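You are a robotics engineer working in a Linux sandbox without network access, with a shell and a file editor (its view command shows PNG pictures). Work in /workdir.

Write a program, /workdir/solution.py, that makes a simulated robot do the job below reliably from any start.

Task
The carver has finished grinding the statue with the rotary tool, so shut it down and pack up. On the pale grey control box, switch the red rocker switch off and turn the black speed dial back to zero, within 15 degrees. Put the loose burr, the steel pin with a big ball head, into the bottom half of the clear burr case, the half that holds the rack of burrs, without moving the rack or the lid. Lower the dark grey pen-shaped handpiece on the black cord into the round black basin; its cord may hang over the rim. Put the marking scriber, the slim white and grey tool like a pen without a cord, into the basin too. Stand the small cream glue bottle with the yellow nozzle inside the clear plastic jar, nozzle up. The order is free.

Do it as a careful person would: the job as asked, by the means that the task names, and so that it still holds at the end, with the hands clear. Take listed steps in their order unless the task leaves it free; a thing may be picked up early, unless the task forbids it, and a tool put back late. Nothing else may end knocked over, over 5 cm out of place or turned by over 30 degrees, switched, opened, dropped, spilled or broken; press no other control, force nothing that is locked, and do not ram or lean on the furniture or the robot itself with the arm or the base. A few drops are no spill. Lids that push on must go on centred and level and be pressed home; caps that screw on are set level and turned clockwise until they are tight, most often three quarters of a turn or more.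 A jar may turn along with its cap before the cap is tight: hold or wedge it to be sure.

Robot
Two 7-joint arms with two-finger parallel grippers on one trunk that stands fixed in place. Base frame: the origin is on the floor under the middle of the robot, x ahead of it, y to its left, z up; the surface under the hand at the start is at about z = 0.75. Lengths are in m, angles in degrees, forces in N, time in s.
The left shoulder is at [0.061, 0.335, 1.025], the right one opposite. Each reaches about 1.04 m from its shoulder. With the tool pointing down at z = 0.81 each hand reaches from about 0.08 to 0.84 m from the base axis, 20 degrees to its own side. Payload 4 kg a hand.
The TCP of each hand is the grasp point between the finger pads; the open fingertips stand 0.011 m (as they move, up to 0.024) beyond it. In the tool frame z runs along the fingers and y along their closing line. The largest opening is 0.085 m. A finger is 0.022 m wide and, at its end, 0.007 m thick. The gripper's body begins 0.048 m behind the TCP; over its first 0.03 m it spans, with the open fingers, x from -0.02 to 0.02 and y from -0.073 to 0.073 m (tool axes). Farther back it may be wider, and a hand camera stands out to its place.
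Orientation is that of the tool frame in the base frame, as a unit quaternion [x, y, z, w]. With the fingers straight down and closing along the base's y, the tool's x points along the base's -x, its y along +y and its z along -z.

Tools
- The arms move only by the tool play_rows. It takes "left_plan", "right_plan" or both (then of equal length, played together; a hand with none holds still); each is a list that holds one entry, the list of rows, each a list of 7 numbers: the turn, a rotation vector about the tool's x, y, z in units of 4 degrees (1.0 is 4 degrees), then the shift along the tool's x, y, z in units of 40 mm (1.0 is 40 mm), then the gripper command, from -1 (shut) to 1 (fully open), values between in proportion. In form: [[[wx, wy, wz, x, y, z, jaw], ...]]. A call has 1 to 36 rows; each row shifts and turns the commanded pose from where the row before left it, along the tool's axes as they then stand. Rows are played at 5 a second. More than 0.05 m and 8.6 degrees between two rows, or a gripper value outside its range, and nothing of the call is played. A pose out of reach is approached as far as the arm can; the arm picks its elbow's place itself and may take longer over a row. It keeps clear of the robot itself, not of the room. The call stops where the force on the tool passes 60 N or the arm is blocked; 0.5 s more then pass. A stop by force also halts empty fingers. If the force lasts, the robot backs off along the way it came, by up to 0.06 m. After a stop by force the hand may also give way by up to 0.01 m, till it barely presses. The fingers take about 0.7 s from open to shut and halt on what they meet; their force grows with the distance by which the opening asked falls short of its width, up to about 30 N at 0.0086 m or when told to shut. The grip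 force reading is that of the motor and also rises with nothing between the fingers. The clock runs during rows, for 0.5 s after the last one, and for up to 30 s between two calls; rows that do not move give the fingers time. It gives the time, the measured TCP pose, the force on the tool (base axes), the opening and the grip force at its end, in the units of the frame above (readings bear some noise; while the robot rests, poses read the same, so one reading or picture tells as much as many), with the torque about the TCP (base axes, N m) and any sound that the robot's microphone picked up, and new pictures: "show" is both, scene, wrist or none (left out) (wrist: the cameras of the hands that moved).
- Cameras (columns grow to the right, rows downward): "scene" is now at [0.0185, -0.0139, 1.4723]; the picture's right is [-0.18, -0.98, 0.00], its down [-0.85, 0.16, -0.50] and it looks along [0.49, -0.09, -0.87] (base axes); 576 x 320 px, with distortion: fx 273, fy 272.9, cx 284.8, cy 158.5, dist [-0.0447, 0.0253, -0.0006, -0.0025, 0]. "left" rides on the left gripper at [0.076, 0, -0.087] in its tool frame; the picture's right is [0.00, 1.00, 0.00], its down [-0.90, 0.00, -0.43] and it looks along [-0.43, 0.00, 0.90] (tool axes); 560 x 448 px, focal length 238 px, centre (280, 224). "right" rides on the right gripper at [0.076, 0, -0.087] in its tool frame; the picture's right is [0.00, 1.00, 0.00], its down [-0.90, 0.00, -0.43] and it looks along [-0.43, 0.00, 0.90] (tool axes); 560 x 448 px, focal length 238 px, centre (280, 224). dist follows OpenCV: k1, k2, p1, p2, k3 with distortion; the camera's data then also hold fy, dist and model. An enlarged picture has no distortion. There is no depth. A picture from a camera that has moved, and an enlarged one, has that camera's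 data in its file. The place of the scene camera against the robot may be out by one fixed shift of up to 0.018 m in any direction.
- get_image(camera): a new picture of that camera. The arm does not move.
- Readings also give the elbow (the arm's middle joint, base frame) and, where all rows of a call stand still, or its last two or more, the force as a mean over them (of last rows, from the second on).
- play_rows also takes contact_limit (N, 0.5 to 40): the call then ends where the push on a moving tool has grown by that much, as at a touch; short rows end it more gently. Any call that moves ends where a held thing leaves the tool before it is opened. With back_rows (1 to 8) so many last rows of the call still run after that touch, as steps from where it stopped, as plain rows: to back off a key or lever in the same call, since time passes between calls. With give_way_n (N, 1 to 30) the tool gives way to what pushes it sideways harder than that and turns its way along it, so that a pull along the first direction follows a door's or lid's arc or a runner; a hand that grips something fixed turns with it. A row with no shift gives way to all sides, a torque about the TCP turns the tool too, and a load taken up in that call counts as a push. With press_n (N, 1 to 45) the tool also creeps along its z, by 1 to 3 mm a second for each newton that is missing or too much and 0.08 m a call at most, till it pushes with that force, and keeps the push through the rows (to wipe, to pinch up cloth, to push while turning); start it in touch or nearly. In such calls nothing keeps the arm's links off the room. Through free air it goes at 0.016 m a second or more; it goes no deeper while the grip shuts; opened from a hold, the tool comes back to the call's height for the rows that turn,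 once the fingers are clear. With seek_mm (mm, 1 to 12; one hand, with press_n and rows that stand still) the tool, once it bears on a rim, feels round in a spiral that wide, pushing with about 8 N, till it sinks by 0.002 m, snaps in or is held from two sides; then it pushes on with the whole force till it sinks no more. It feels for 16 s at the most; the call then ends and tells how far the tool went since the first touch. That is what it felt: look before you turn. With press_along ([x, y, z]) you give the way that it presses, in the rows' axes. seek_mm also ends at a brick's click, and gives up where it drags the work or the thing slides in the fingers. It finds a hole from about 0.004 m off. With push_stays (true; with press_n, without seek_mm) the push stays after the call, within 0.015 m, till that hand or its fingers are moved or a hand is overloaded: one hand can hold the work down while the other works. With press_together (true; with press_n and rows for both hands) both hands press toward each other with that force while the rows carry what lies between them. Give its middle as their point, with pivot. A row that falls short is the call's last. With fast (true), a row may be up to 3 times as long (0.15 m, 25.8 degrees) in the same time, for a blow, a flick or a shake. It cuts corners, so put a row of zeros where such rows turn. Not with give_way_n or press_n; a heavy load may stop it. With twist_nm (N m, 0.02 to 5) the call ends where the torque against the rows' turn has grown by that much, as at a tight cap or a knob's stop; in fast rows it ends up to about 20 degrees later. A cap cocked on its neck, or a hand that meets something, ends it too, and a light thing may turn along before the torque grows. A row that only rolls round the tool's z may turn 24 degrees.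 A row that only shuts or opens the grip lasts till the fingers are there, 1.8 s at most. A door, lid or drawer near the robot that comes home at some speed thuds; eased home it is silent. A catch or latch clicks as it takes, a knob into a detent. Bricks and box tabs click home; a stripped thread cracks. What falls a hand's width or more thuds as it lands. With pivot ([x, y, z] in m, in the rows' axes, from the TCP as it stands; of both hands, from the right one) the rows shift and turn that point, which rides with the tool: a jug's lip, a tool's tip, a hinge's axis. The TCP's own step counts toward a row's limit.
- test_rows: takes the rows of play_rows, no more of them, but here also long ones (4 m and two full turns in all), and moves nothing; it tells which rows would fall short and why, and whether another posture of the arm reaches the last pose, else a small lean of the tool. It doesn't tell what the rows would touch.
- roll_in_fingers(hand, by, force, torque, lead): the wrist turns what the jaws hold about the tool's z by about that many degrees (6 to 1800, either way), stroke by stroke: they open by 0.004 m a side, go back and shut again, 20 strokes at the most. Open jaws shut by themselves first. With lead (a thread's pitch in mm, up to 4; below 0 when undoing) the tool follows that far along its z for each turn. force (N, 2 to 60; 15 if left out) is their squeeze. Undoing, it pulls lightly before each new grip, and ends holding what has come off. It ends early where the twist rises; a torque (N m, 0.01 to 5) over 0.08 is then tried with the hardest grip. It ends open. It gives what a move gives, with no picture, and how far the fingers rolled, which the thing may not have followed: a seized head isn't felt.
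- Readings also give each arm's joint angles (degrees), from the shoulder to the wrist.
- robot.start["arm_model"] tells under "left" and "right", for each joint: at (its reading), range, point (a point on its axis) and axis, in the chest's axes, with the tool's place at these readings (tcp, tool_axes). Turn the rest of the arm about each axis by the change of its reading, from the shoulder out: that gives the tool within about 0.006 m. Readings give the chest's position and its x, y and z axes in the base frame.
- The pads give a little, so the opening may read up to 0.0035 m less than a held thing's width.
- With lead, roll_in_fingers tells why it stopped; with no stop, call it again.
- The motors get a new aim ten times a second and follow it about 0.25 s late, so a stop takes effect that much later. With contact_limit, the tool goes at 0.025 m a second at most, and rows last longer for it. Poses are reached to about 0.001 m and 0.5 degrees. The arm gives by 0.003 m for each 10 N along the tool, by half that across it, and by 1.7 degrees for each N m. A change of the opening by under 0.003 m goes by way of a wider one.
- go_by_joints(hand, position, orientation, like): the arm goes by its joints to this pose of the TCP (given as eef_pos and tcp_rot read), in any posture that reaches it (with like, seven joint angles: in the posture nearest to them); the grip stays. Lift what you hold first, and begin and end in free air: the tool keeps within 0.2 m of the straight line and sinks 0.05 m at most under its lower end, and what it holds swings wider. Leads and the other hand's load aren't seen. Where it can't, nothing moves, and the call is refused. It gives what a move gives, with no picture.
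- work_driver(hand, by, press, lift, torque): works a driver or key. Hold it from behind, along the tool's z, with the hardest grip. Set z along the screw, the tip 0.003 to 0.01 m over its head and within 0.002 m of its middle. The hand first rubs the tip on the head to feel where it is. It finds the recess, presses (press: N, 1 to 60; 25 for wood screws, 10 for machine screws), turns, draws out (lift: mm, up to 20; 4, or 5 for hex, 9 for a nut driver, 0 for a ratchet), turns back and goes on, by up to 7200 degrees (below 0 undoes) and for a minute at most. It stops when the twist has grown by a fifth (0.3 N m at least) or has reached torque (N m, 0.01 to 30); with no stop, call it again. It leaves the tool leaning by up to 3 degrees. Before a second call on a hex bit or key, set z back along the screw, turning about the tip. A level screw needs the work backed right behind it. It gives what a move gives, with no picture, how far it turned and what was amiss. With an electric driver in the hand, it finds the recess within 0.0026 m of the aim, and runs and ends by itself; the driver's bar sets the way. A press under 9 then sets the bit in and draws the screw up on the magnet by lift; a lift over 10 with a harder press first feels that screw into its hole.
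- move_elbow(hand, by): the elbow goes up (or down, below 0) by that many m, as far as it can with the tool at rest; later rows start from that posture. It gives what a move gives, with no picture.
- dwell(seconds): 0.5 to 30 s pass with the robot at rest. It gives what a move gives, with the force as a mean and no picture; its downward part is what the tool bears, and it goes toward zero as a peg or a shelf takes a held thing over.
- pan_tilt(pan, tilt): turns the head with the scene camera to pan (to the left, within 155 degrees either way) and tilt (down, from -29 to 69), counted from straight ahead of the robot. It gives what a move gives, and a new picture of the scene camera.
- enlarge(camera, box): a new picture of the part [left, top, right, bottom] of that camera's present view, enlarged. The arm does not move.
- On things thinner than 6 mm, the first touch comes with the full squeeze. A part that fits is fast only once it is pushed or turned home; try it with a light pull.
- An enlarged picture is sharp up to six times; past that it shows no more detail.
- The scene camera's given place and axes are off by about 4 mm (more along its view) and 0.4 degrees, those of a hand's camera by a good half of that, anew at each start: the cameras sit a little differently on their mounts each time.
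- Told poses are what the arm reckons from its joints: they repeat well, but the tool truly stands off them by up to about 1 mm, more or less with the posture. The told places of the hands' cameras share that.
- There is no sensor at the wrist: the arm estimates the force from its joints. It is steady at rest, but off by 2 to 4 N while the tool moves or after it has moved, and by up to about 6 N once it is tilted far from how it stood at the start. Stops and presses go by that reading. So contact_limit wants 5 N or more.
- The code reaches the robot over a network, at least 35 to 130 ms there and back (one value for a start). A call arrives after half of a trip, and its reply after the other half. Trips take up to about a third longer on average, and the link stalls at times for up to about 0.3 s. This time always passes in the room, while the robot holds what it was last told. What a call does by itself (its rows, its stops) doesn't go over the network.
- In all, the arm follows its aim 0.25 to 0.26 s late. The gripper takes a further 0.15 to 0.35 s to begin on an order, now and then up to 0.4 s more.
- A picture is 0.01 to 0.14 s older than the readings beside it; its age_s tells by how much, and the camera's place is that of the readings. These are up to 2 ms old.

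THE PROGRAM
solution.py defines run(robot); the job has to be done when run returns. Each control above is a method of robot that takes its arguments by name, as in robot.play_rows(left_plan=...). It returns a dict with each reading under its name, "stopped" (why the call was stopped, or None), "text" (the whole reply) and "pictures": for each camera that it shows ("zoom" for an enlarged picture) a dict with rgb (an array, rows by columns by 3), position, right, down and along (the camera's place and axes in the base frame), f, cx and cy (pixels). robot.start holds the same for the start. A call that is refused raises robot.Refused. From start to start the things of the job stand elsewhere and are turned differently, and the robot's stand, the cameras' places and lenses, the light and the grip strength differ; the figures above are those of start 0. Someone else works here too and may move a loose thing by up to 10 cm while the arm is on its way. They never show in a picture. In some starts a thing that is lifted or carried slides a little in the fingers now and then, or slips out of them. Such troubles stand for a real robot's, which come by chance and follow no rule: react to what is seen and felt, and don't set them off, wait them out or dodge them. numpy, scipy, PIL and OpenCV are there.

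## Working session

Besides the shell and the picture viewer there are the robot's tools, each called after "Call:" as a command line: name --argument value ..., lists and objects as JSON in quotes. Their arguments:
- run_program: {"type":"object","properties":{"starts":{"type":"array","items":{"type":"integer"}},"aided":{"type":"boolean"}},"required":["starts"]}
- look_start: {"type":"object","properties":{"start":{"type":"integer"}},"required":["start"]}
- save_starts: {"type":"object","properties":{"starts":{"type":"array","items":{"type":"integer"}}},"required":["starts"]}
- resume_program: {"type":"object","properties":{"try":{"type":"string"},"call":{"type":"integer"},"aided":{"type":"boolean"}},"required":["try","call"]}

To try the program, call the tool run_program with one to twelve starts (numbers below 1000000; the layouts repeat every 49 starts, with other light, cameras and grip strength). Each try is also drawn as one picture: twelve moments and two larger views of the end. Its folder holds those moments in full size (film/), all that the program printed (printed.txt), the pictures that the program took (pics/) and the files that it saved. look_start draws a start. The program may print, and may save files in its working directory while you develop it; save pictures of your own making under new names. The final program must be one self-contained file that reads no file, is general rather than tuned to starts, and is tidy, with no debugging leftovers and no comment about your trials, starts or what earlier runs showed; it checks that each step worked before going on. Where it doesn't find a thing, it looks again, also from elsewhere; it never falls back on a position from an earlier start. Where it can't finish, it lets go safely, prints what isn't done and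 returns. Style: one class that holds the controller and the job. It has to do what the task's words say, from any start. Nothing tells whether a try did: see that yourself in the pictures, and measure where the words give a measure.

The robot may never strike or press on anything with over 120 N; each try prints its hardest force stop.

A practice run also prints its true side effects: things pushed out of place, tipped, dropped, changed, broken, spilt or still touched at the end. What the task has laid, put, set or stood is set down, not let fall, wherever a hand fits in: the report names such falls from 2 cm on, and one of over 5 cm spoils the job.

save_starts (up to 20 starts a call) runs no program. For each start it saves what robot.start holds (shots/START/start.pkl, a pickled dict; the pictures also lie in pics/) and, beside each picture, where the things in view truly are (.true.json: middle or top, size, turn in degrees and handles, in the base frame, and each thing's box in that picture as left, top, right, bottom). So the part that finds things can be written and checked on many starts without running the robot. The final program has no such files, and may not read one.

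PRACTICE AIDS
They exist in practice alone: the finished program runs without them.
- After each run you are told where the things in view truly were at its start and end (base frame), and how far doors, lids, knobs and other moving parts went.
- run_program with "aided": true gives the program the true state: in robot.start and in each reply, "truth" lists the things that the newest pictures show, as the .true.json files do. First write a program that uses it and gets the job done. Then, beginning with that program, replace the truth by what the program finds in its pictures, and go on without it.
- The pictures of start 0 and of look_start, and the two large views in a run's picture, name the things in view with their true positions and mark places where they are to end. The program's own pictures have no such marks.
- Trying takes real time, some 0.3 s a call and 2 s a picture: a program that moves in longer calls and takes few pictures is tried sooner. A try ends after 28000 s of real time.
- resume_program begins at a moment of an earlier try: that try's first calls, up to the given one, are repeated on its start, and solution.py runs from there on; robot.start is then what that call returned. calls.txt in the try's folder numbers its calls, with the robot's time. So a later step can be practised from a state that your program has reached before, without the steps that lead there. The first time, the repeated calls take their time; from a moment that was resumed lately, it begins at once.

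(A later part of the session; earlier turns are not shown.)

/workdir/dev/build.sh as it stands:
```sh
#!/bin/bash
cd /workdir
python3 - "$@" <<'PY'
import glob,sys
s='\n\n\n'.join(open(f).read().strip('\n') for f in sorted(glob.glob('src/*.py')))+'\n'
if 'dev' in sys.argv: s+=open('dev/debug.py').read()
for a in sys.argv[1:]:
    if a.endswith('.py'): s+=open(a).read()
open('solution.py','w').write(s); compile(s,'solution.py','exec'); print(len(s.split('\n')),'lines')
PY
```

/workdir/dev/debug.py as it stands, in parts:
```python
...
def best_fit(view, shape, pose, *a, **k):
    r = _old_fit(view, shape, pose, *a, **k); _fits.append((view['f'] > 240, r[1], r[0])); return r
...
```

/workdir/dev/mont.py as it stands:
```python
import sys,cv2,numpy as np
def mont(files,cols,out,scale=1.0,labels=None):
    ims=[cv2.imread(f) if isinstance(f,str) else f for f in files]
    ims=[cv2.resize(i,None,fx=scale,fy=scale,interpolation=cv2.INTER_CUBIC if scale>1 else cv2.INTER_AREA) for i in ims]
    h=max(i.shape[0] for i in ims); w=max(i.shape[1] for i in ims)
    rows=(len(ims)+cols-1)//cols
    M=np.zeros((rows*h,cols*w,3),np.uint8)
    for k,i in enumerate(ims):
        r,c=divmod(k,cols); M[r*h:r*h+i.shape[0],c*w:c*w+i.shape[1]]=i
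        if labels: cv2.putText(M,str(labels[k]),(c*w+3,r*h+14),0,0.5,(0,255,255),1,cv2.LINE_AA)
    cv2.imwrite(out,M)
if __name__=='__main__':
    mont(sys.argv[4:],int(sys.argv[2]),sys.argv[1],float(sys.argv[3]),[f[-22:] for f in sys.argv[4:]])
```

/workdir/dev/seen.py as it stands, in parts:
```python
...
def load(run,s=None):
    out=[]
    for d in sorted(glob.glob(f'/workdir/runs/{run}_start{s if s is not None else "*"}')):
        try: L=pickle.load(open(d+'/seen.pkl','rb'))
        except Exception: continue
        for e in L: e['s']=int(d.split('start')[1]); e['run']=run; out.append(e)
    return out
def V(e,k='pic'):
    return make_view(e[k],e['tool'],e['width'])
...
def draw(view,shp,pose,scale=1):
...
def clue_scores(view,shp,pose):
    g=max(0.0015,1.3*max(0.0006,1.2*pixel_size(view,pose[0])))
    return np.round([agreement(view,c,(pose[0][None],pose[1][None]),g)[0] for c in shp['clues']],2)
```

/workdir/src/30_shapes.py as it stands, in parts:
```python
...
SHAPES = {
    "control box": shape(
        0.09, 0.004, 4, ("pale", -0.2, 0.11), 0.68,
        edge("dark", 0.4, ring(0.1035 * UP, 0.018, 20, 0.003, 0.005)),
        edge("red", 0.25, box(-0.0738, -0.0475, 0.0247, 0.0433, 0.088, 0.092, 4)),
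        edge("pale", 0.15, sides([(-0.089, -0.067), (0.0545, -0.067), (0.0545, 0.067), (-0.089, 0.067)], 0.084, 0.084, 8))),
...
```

```bash
cd /workdir; sed -n 300,600p src/50_job.py; cat dev/debug.py dev/only_burr.py dev/sub.py dev/seen.py
```

```text
        for offset in ([-back, 0.01, 0.22], [-back - 0.02, 0.05, 0.25], [-back, -0.05, 0.25]):
            self.travel("right", compose(self.places["control box"], (np.array(offset), leaning(180, 25))))
            view = self.spot_again("right", "control box")
            if view:
                return view
        self.forget("control box")
        raise RuntimeError("the control box isn't where it was")

    def is_off(self):
        """Looks whether the display has gone dark, once the rocker has been pressed."""
        if not self.presses:
            return False
        self.inspect_box(0.19)
        position, R = self.places["control box"]
        panel = position + PANEL @ R.T
        return display_is_dark(self.close_up("right", self.look("right"), panel), panel)

    def press_rocker(self):
        """Presses the rocker's near end down with the edge of the shut fingertips."""
        self.opening["right"] = 0.0
        self.inspect_box(0.07)
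        options = []
        for lean in (15, 25, 35):
            R = leaning(180, lean)
            tip = ROCKER + [-0.008, 0, 0] - R @ np.array([-0.010, 0, 0.0235])
            options.append(compose(self.places["control box"], (tip, R)))
        position, R = min(options, key=lambda pose: strain("right", pose) + abs(pose[1][2, 2] + 0.9))
        self.move("right", (position + 0.06 * UP, R), (position + 0.025 * UP, R))
        self.move("right", (position, R), step=0.002, contact_limit=min(12 + 3 * self.presses, 21))
        self.presses += 1
        self.shift("right", 0.05 * UP)

    def is_at_zero(self):
        self.opening["right"] = 0.055
        self.inspect_box(0.07)
        box_pose = self.places["control box"]
        view = self.close_up("right", self.look("right"), box_pose[0] + disc((0, 0, DIAL_TOP), 0.022))
        self.setting = (DIAL_ZERO - pointer_heading(view, box_pose) + 45) % 360 - 45
        return abs(self.setting) < 7

    def turn_dial(self):
        """Turns the dial counter-clockwise by its setting, stroke by stroke, or until it meets its stop."""
        def stroke(lean, middle):
            R = leaning(180 + middle + swings, lean, middle + swings)
            pads = (DIAL_GRIP + 0.0002 * max(lean - 25, 0)) * UP
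            return compose(self.places["control box"], (pads - 0.014 * R[:, :, 2], R))

        angle = abs(self.setting) + 3
        count = int(np.ceil(angle / 60))
        swings = np.linspace(-0.5, 0.5, int(angle / count / 3) + 2) * angle / count
        choice = min(itertools.product((20, 25, 30, 35), (0, -10, 10, -20, 20)),
                     key=lambda option: strain("right", stroke(*option)).max() + 0.01 * option[0])
        poses = list(zip(*stroke(*choice)))
        position, R = poses[0]
        for _ in range(count):
            self.move("right", (position + 0.04 * UP, R))
            if self.feel_toward("right", (position, R), 0.006, limit=8) > 0.005:
                raise RuntimeError("the fingers didn't get round the dial")
            self.set_opening("right", 0.03)
            if not 0.033 < self.width("right") < 0.042:
                raise RuntimeError("the fingers missed the dial")
            at_stop = self.play("right", poses[1:], twist_nm=0.4)
            self.set_opening("right", 0.055)
            self.shift("right", 0.04 * UP)
            if at_stop:
                return

    # ------------------------------------------------------------ packing

    def bulk(self, *left_out):
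        points = [position + BULK[name] @ R.T for name, (position, R) in self.places.items() if name not in left_out]
        return np.vstack(points + [np.empty((0, 3))])

    def rests(self, name):
        job = CHORES[name]
        place = self.places[job["target"]]
        cord = heading_of(self.places.get("control box", (place[0] + unit(0),))[0] - place[0])
        return free_rests(job, job["rests"](place, cord), self.bulk(name, job["target"]))

    def plan_grasp(self, name):
        """The hand, the grip and the grasp with which to take a thing."""
        rests, obstacles = self.rests(name), self.bulk(name)
        usual = LOOKOUTS[FIRST_LOOKOUT[name]][0]
        best = (TOO_DEAR, None)
        for hold, hand in itertools.product(CHORES[name]["grips"], sorted(SHOULDER, key=lambda hand: hand != usual)):
            penalty = float(hand != usual)
            cost, grasp = best_grasp(hand, hold, self.places[name], rests, obstacles, self.refused[name], best[0] - penalty)
            if grasp:
                best = cost + penalty, (hand, hold, grasp)
        if not best[1]:
            raise RuntimeError(f"the {name} can't be got at")
        return best[1]

    def plan_rest(self, hand):
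        load = self.loads[hand]
        cost, pose = best_rest(hand, load["hold"], load["grasp"], self.rests(load["name"]), self.bulk(load["name"]))
        if cost > TOO_DEAR:
            raise RuntimeError(f"the {load['name']} can't be set down out of this grasp")
        return pose

    def hover_over(self, name):
        """Brings an open hand over a thing until a fresh look shows it there; gives the plan."""
        for _ in range(4):
            hand, hold, grasp = self.plan_grasp(name)
            expected = self.places[name]
            position, R = compose(expected, grasp)
            self.make_room(hand)
            self.opening[hand] = hold["opening"]
            self.travel(hand, (position - 0.12 * R[:, 2], R))
            if not self.spot_again(hand, name):
                self.look_down_on(hand, name)
            if is_near(SHAPES[name], self.places[name], expected, 0.008):
                return hand, hold, grasp
        raise RuntimeError(f"the {name} keeps moving")

    def pick(self, name):
        """Takes a thing off the bench; gives the hand that holds it."""
        hand, hold, grasp = self.hover_over(name)
        position, R = compose(self.places[name], grasp)
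        self.travel(hand, (position - 0.09 * R[:, 2], R))
        self.feel_toward(hand, (position - 0.012 * R[:, 2], R), 0.008)
        self.feel_toward(hand, (position - hold["touch"] * UP, R), 0.003, limit=5)
        if self.pose(hand)[0][2] > position[2] + 0.0055:
            self.refused[name].append(grasp)
            raise RuntimeError(f"something is in the way of taking the {name}")
        growth = fingertips(np.mean(hold["widths"])) - fingertips(hold["opening"])
        if hold["touch"] and growth > 0.001:
            self.shift(hand, (growth - 0.001) * UP)
        self.set_opening(hand, 0.0)
        if not hold["widths"][0] < self.width(hand) < hold["widths"][1]:
            self.refused[name].append(grasp)
            raise RuntimeError(f"the fingers missed the {name}")
        self.loads[hand] = {"name": name, "hold": hold, "width": self.width(hand), "origin": self.pose(hand),
                            "grasp": centred(compose(inverse(self.places[name]), self.pose(hand)))}
        self.shift(hand, SKIM * UP, step=0.01)
        return hand

    def lower(self, hand, goal):
        """Lowers the load to a pose from above, and on until it rests; tells how far short of the pose it ended."""
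        position, R = goal
        height = max(self.safe_height(hand, R) - position[2], 0.05)
        self.travel(hand, (position + height * UP, R))
        self.feel_toward(hand, (position + 0.02 * UP, R), 0.008)
        self.feel_toward(hand, (position - 0.015 * UP, R), 0.003, limit=5)
        return self.pose(hand)[0][2] - position[2]

    def skim_into_case(self, hand):
        """Carries the burr just over the bench into its case; tells how far short of its place it ended."""
        self.follow(hand, self.low_way(hand, self.plan_rest(hand))[:2])
        if not self.spot_again(hand, "case", 0.02):
            self.look_down_on(hand, "case", yaw_and_lean(self.pose(hand)[1])[0])
        goal = self.plan_rest(hand)
        self.follow(hand, self.low_way(hand, goal))
        return self.feel_toward(hand, goal, 0.004, limit=5)

    def release(self, hand):
        """Opens the fingers a little and notes where the load now lies."""
        load = self.loads.pop(hand)
        self.places[load["name"]] = compose(self.pose(hand), inverse(load["grasp"]))
        self.set_opening(hand, load["hold"]["release"])

    def set_down(self, hand):
        """Carries the load to its place, lowers it until it rests and lets go."""
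        name = self.loads[hand]["name"]
        job = CHORES[name]
        for _ in range(2):
            if name == "burr":
                short, way_out = self.skim_into_case(hand), -self.pose(hand)[1][:, 2]
            else:
                if job["target"] != name:
                    self.look_down_on(hand, job["target"], yaw_and_lean(self.plan_rest(hand)[1])[0])
                short, way_out = self.lower(hand, self.plan_rest(hand)), UP
            if short < job["leeway"]:
                self.release(hand)
            position, R = self.pose(hand)
            clear = position + 0.02 * way_out
            self.move(hand, (clear, R), (clear + max(0.08 - short, 0) * UP, R), step=0.012)
            if hand not in self.loads:
                return
        self.refused[name].append(self.loads[hand]["grasp"])
        raise RuntimeError(f"something is in the way of setting the {name} down")

    def stow(self, name):
        """Takes a thing to its container; a fallen bottle is only stood up on the bench."""
        self.find(CHORES[name]["target"])
        if name in self.let_go:
            self.forget(name)
        if name == "bottle" and self.find(name, "fallen bottle") != name:
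            self.set_down(self.pick("fallen bottle"))
            self.forget("fallen bottle")
            return
        self.places.pop("fallen bottle", None)
        self.find(name)
        self.set_down(self.pick(name))
        self.let_go.add(name)

    def is_stowed(self, name):
        """Looks into the thing's container; the first look only shows how it is without the thing."""
        target, hand = CHORES[name]["target"], LOOKOUTS[FIRST_LOOKOUT[name]][0]
        self.find(target)
        self.opening[hand] = 0.06
        under_rack = -0.35 * self.places[target][1][:, 1] * (target == "case")
        view = self.look_down_on(hand, target, sight=normalised(under_rack - UP))
        place = self.places[target]
        if target == "jar":
            found = name in self.let_go and self.spot(hand, view, name, place[0] + FLOOR * UP, 0.025)
            return bool(found) and apart(found[0][0], place[0]) < 0.025
        covered = litter(view, place, *FLOORS[target])
        if name not in self.let_go:
            self.litter[target] = covered
            return False
        found = target == "case" and self.spot(hand, view, name, place[0] + FLOOR * UP, 0.07)
        if found:
            ends = compose(inverse(place), found[0])
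            return bool((np.abs(ends[0] + BULK[name] @ ends[1].T)[:, :2] < CASE_FLOOR).all())
        return covered > self.litter[target] + CHORES[name]["covers"]

    # ------------------------------------------------------------ mishaps and the whole job

    def put_back(self, hand):
        """Sets the load down where it was taken from."""
        load = self.loads[hand]
        load["width"] = self.width(hand)
        self.shift(hand, 0.03 * UP, step=0.015)
        self.lower(hand, load["origin"])
        self.release(hand)

    def recover(self):
        """Gets both hands empty, and clear of the bench."""
        for hand in SHOULDER:
            if hand in self.loads and self.width(hand) > 0.001:
                with contextlib.suppress(RuntimeError, self.robot.Refused):
                    self.put_back(hand)
            if hand in self.loads:
                name = self.loads[hand]["name"]
                self.release(hand)
                self.forget(name)
                self.let_go.add(name)
            if self.width(hand) > self.opening[hand] + 0.002:
                self.set_opening(hand, min(self.width(hand) + 0.012, FULL_OPENING))
            position, R = self.pose(hand)
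            rise = self.safe_height(hand, R) - position[2]
            if rise > 0.005:
                self.shift(hand, rise * normalised(UP - R[:, 2]), step=0.015)

    def attempt(self, step):
        """Runs a step and gives its result, or None after clearing up a mishap."""
        try:
            return step()
        except (RuntimeError, self.robot.Refused) as mishap:
            print(f"Mishap: {mishap}.")
            with contextlib.suppress(RuntimeError, self.robot.Refused):
                self.recover()
        return None

    def see_to(self, is_done, do):
        """Repeats a step until a look shows it done; tells whether it is."""
        self.vain_searches = 0
        for _ in range(ATTEMPTS):
            done = self.attempt(is_done)
            if done or self.vain_searches > 1:
                return bool(done)
            if done is not None:
                self.attempt(do)
        return bool(self.attempt(is_done))

    def run(self):
        steps = {"switch the control box off": (self.is_off, self.press_rocker),
                 "turn the dial to zero": (self.is_at_zero, self.turn_dial)}
        for name in ("burr", "scriber", "handpiece", "bottle"):
            steps[f"put the {name} into the {CHORES[name]['target']}"] = (
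                functools.partial(self.is_stowed, name), functools.partial(self.stow, name))
        self.attempt(self.survey)
        left_over = [words for words, step in steps.items() if not self.see_to(*step)]
        for hand in SHOULDER:
            self.attempt(functools.partial(self.park, hand))
        print("Not done: " + "; ".join(left_over) + "." if left_over else "All done.")


def run(robot):
    PackUp(robot).run()


# ---- DEV ONLY
import time as _t, pickle as _pk, traceback as _tb
_log = open('log.txt', 'w'); _T = {}; _seen = []; _t0 = _t.time()
_NAME={'control box':'speed dial','burr':'round burr','case':'burr case_top','handpiece':'rotary handpiece','scriber':'marking scriber','bottle':'glue bottle','fallen bottle':'glue bottle','jar':'plastic jar','basin':'black rubber basin_top'}
def _p(*a): print(*a, file=_log, flush=True)
def _note(rep):
    for t in rep.get('truth') or []: _T[t['name'] + ('_top' if 'top' in t else '')] = t
class _Proxy:
    def __init__(s, r): s._r = r; s.start = r.start; s.Refused = r.Refused; s.n = 0; _note(r.start)
    def __getattr__(s, k):
        def f(**kw):
            rep = getattr(s._r, k)(**kw); s.n += 1; _note(rep)
            if k == 'play_rows':
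                h = 'left' if 'left_plan' in kw else 'right'; R = Rotation.from_quat(rep[h+'_tcp_rot']).as_matrix(); y, l = yaw_and_lean(R)
                extra = [x for x in rep['text'].split('\n') if not x.startswith(('left_','right_','time_s','chest','head','left j','right j','stopped in'))]
                _p(f"  #{s.n} t={rep['time_s']} {h[0]}{len(kw[h+'_plan'][0])} {np.round(rep[h+'_eef_pos'],4).tolist()} y{y:.0f} l{np.degrees(np.linalg.norm(l)):.0f} F{rep[h+'_wrist_force']} w{rep[h+'_grip_width']} g{rep[h+'_grasp_force']} q{np.round(rep[h+'_joint angles']).astype(int).tolist()}", str(rep['stopped'] or '')[:130], *extra)
            else: _p(f"  #{s.n} {k} {kw}"[:100], rep.get('right_joint angles') if k=='go_by_joints' else '')
            return rep
        return f
def _wrap(name):
    old = getattr(PackUp, name)
    def new(s, *a, **k):
        _p(f">{name}", *[x for x in a if isinstance(x, (str, int, float))], f"[{_t.time()-_t0:.0f}s]")
        try: r = old(s, *a, **k)
        except Exception as e:
            _p(f"!{name} {type(e).__name__} {e}"); raise
        if isinstance(r, (bool, float, str, np.bool_)): _p(f"<{name} {r}")
        return r
    setattr(PackUp, name, new)
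for _n in [n for n in vars(PackUp) if not n.startswith('_') and n not in ('pose','width','play','path','move','shift','travel','check_hold','view_of','look','close_up','spot','bulk','rests','park','make_room','set_opening','run','search','plan_grasp','safe_height','plan_rest','attempt','see_to','find','forget','spot_again','inspect_box','feel_toward','release','follow','low_way') and callable(getattr(PackUp,n))]: _wrap(_n)
_old_fit = best_fit; _fits = []
def best_fit(view, shape, pose, *a, **k):
    r = _old_fit(view, shape, pose, *a, **k); _fits.append((view['f'] > 240, r[1], r[0])); return r
_old_spot = PackUp.spot
def _spot(s, hand, view, name, centre, radius, *a, **k):
    _fits.clear(); r = _old_spot(s, hand, view, name, centre, radius, *a, **k)
    t = _T.get(_NAME.get(name.split(' in ')[0])); c = np.array(t.get('centre', t.get('top'))) if t else None
    txt = ' '.join(f"{'z' if z else ''}{sc:.2f}{'*' if t and apart(p[0], c) < 0.012 else ''}" for z, sc, p in _fits)
    _p(f"  SPOT {name} #{s.robot.n} [{txt}]", (f"at {np.round(r[0][0],4).tolist()} h{heading_of(r[0][1][:,0]):.0f}" + (f" err {np.round((r[0][0]-c)[:2]*1000,1).tolist()}" if t else '')) if r else 'NONE', 'cal', np.round(CAMERA_SHIFTS[s.finger_fit[hand].argmax()]*1000,1).tolist())
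    _seen.append(dict(n=s.robot.n, name=name, hand=hand, tool=s.pose(hand), width=s.width(hand), held=s.loads.get(hand,{}).get('name'), centre=centre, radius=radius, found=r and r[0], truth=dict(_T), places=dict(s.places),
        pic={k: view[k] for k in ('rgb','position','right','down','along','f','cx','cy')}, zoom=r and {k: r[1][k] for k in ('rgb','position','right','down','along','f','cx','cy')}))
    return r
PackUp.spot = _spot
_old_litter = litter
def litter(*a):
    r = _old_litter(*a); _p(f"  LITTER {r*1e4:.2f}"); return r
_old_ph = pointer_heading
def pointer_heading(*a):
    r = _old_ph(*a); _p(f"  DIAL {(DIAL_ZERO - r + 45) % 360 - 45:.1f}"); return r
_old_bg = best_grasp
def best_grasp(hand, *a):
    r = _old_bg(hand, *a); r[1] and _p(f"  PLAN {hand} {a[0]['opening']} {r[0]:.1f}"); return r
_run = run
def run(robot):
    try: _run(_Proxy(robot))
    except Exception:
        _p(_tb.format_exc()); print(_tb.format_exc()[-400:])
    _pk.dump(_seen, open('seen.pkl', 'wb'))


def _only(s):
    s.search("left", (np.array(LOOKOUTS[2][1]), leaning(180)), ["basin"])
    s.search("right", (np.array(LOOKOUTS[0][1]), leaning(180)), ["case", "burr"])
    print("burr", s.see_to(functools.partial(s.is_stowed, "burr"), functools.partial(s.stow, "burr")))
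    for hand in SHOULDER: s.attempt(functools.partial(s.park, hand))
PackUp.run = _only
def sub(f,a,b):
    f='/workdir/src/'+f; s=open(f).read(); assert s.count(a)==1,(f,a,s.count(a))
    open(f,'w').write(s.replace(a,b))
def between(f,a,b,new):
    f='/workdir/src/'+f; s=open(f).read(); assert s.count(a)==1,(f,a,s.count(a)); i=s.index(a); j=s.index(b,i) if b else len(s)
    open(f,'w').write(s[:i]+new+s[j:])
import sys,time; sys.path.insert(0,'/workdir/dev')
import util; from util import mont,glob,pickle
exec(''.join(open(f).read() for f in sorted(glob.glob('/workdir/src/[0-4]*.py'))))
NAME={'control box':'speed dial','burr':'round burr','case':'burr case_top','handpiece':'rotary handpiece','scriber':'marking scriber','bottle':'glue bottle','fallen bottle':'glue bottle','jar':'plastic jar','basin':'black rubber basin_top'}
def load(run,s=None):
    out=[]
    for d in sorted(glob.glob(f'/workdir/runs/{run}_start{s if s is not None else "*"}')):
        try: L=pickle.load(open(d+'/seen.pkl','rb'))
        except Exception: continue
        for e in L: e['s']=int(d.split('start')[1]); e['run']=run; out.append(e)
    return out
def V(e,k='pic'):
    return make_view(e[k],e['tool'],e['width'])
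def tpos(e,n=None):
    t=e['truth'].get(NAME[n or e['name']])
    return None if t is None else np.array(t.get('centre',t.get('top')))
def draw(view,shp,pose,scale=1):
    im=cv2.resize(view['rgb'][...,::-1],None,fx=scale,fy=scale,interpolation=cv2.INTER_CUBIC).copy()
    for k,c in enumerate(shp['clues']):
        rows=c['rows']; pts=pose[0]+rows[:,:3]@pose[1].T
        if rows.shape[1]>3:
            o=normalised(np.cross(pts-view['position'],rows[:,3:6]@pose[1].T)); e=rows[:,7:]@pose[1].T
            pts=pts+e*np.sign((o*e).sum(-1,keepdims=True))+rows[:,6:7]*o
        for u,v in zip(*project(view,pts)):
            if abs(u)<3000 and abs(v)<3000: cv2.circle(im,(int(u*scale),int(v*scale)),1,[(0,255,0),(255,255,0),(255,0,255),(0,255,255),(255,0,0)][k%5],-1)
    return im
def clue_scores(view,shp,pose):
    g=max(0.0015,1.3*max(0.0006,1.2*pixel_size(view,pose[0])))
    return np.round([agreement(view,c,(pose[0][None],pose[1][None]),g)[0] for c in shp['clues']],2)
```

```bash
cd /workdir; dev/build.sh dev; cd dev; cat util.py | head -30; cat > t20.py <<'E'
from seen import *
ims=[]
for e in load('012'):
    if e['name']=='case' and e['held'] and e['radius']<0.03:
        v=V(e); p=e['places']['case']
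        pose,sc=best_fit(v,SHAPES['case'],p)
        print(e['s'],e['n'],np.round(v['position'],3),np.round(p[0],3),round(sc,2),clue_scores(v,SHAPES['case'],p),clue_scores(v,SHAPES['case'],pose), np.round((pose[0]-p[0])*1000,1))
        ims.append(draw(v,SHAPES['case'],p))
cv2.imwrite('/workdir/view/a.png',mont(ims,3) if len(ims) else 0)
E
python3 t20.py
```

```text
1316 lines
import json,cv2,numpy as np,glob,os,pickle,sys
sys.path.insert(0,'/workdir/dev')
from mont import mont
def load(f):
    f=f.replace('.png','')
    j=json.load(open(f+'.json')); p={k:(np.array(v) if isinstance(v,list) else v) for k,v in j.items()}
    p['rgb']=cv2.imread(f+'.png')[...,::-1].copy(); return p
def proj(p,G):
    d=np.asarray(G,float)-p['position']; dd=d@p['along']
    return np.stack([p['cx']+p['f']*(d@p['right'])/dd, p['cy']+p['f']*(d@p['down'])/dd],-1)
def back(p,u,v,z):
    r=p['along']+(u-p['cx'])/p['f']*p['right']+(v-p['cy'])/p['f']*p['down']
    return p['position']+r*(z-p['position'][2])/r[2]
def plane(p,O,a,b,ra,rb,r,grid=0.01):
    s=np.arange(ra[0],ra[1],r); t=np.arange(rb[1],rb[0],-r)
    G=np.array(O)+s[None,:,None]*np.array(a)+t[:,None,None]*np.array(b)
    uv=proj(p,G)-0.5
    im=cv2.remap(p['rgb'][...,::-1],uv[...,0].astype('f4'),uv[...,1].astype('f4'),cv2.INTER_CUBIC).copy()
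    if grid:
        ov=im.copy()
        for x in np.arange(np.ceil(ra[0]/grid)*grid,ra[1],grid): 
            c=int(round((x-ra[0])/r)); cv2.line(ov,(c,0),(c,len(t)),(255,255,0) if abs(x)<1e-6 else (0,200,0),1)
        for y in np.arange(np.ceil(rb[0]/grid)*grid,rb[1],grid): 
            c=int(round((rb[1]-y)/r)); cv2.line(ov,(0,c),(len(s),c),(255,255,0) if abs(y)<1e-6 else (0,200,0),1)
        im=cv2.addWeighted(im,0.6,ov,0.4,0)
    return im
def unit(a): a=np.radians(a); return np.array([np.cos(a),np.sin(a),0.])
0 23 [ 0.467 -0.224  0.874] [ 0.3   -0.289  0.75 ] 0.38 [0.31 0.64 0.3  0.3 ] [0.32 0.7  0.3  0.3 ] [-0.5 -2.2  0. ]
15 23 [ 0.387 -0.122  0.863] [ 0.251 -0.267  0.75 ] 0.37 [0.35 0.47 0.3  0.3 ] [0.32 0.67 0.3  0.3 ] [-5.3  7.2  0. ]
53 24 [ 0.394 -0.249  0.929] [ 0.222 -0.195  0.75 ] 0.56 [0.38 0.39 0.4  0.51] [0.7  0.65 0.42 0.51] [1.  4.5 0. ]
58 26 [ 0.279 -0.318  0.934] [ 0.306 -0.188  0.75 ] 0.62 [0.61 0.48 0.87 0.39] [0.73 0.41 0.89 0.56] [-1.5 -1.5  0. ]
65 24 [ 0.363 -0.228  0.883] [ 0.272 -0.22   0.75 ] 0.72 [0.51 0.38 0.93 0.99] [0.72 0.4  0.97 0.94] [4.7 3.3 0. ]
66 26 [ 0.334 -0.208  0.957] [ 0.26  -0.224  0.75 ] 0.8 [0.29 0.64 0.77 0.98] [0.56 0.9  0.8  1.  ] [ 1.2 -1.7  0. ]
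87 25 [ 0.347 -0.201  0.952] [ 0.285 -0.232  0.75 ] 0.84 [0.29 0.29 0.77 1.  ] [0.64 0.91 0.85 1.  ] [ 3.2 -4.7  0. ]
94 25 [ 0.284 -0.195  0.954] [ 0.242 -0.194  0.75 ] 0.81 [0.68 0.5  0.54 1.  ] [0.75 0.67 0.84 1.  ] [3.  0.8 0. ]Traceback (most recent call last):
  File "/workdir/dev/t20.py", line 9, in <module>
    cv2.imwrite('/workdir/view/a.png',mont(ims,3) if len(ims) else 0)
                                      ~~~~^^^^^^^
TypeError: mont() missing 1 required positional argument: 'out'
```

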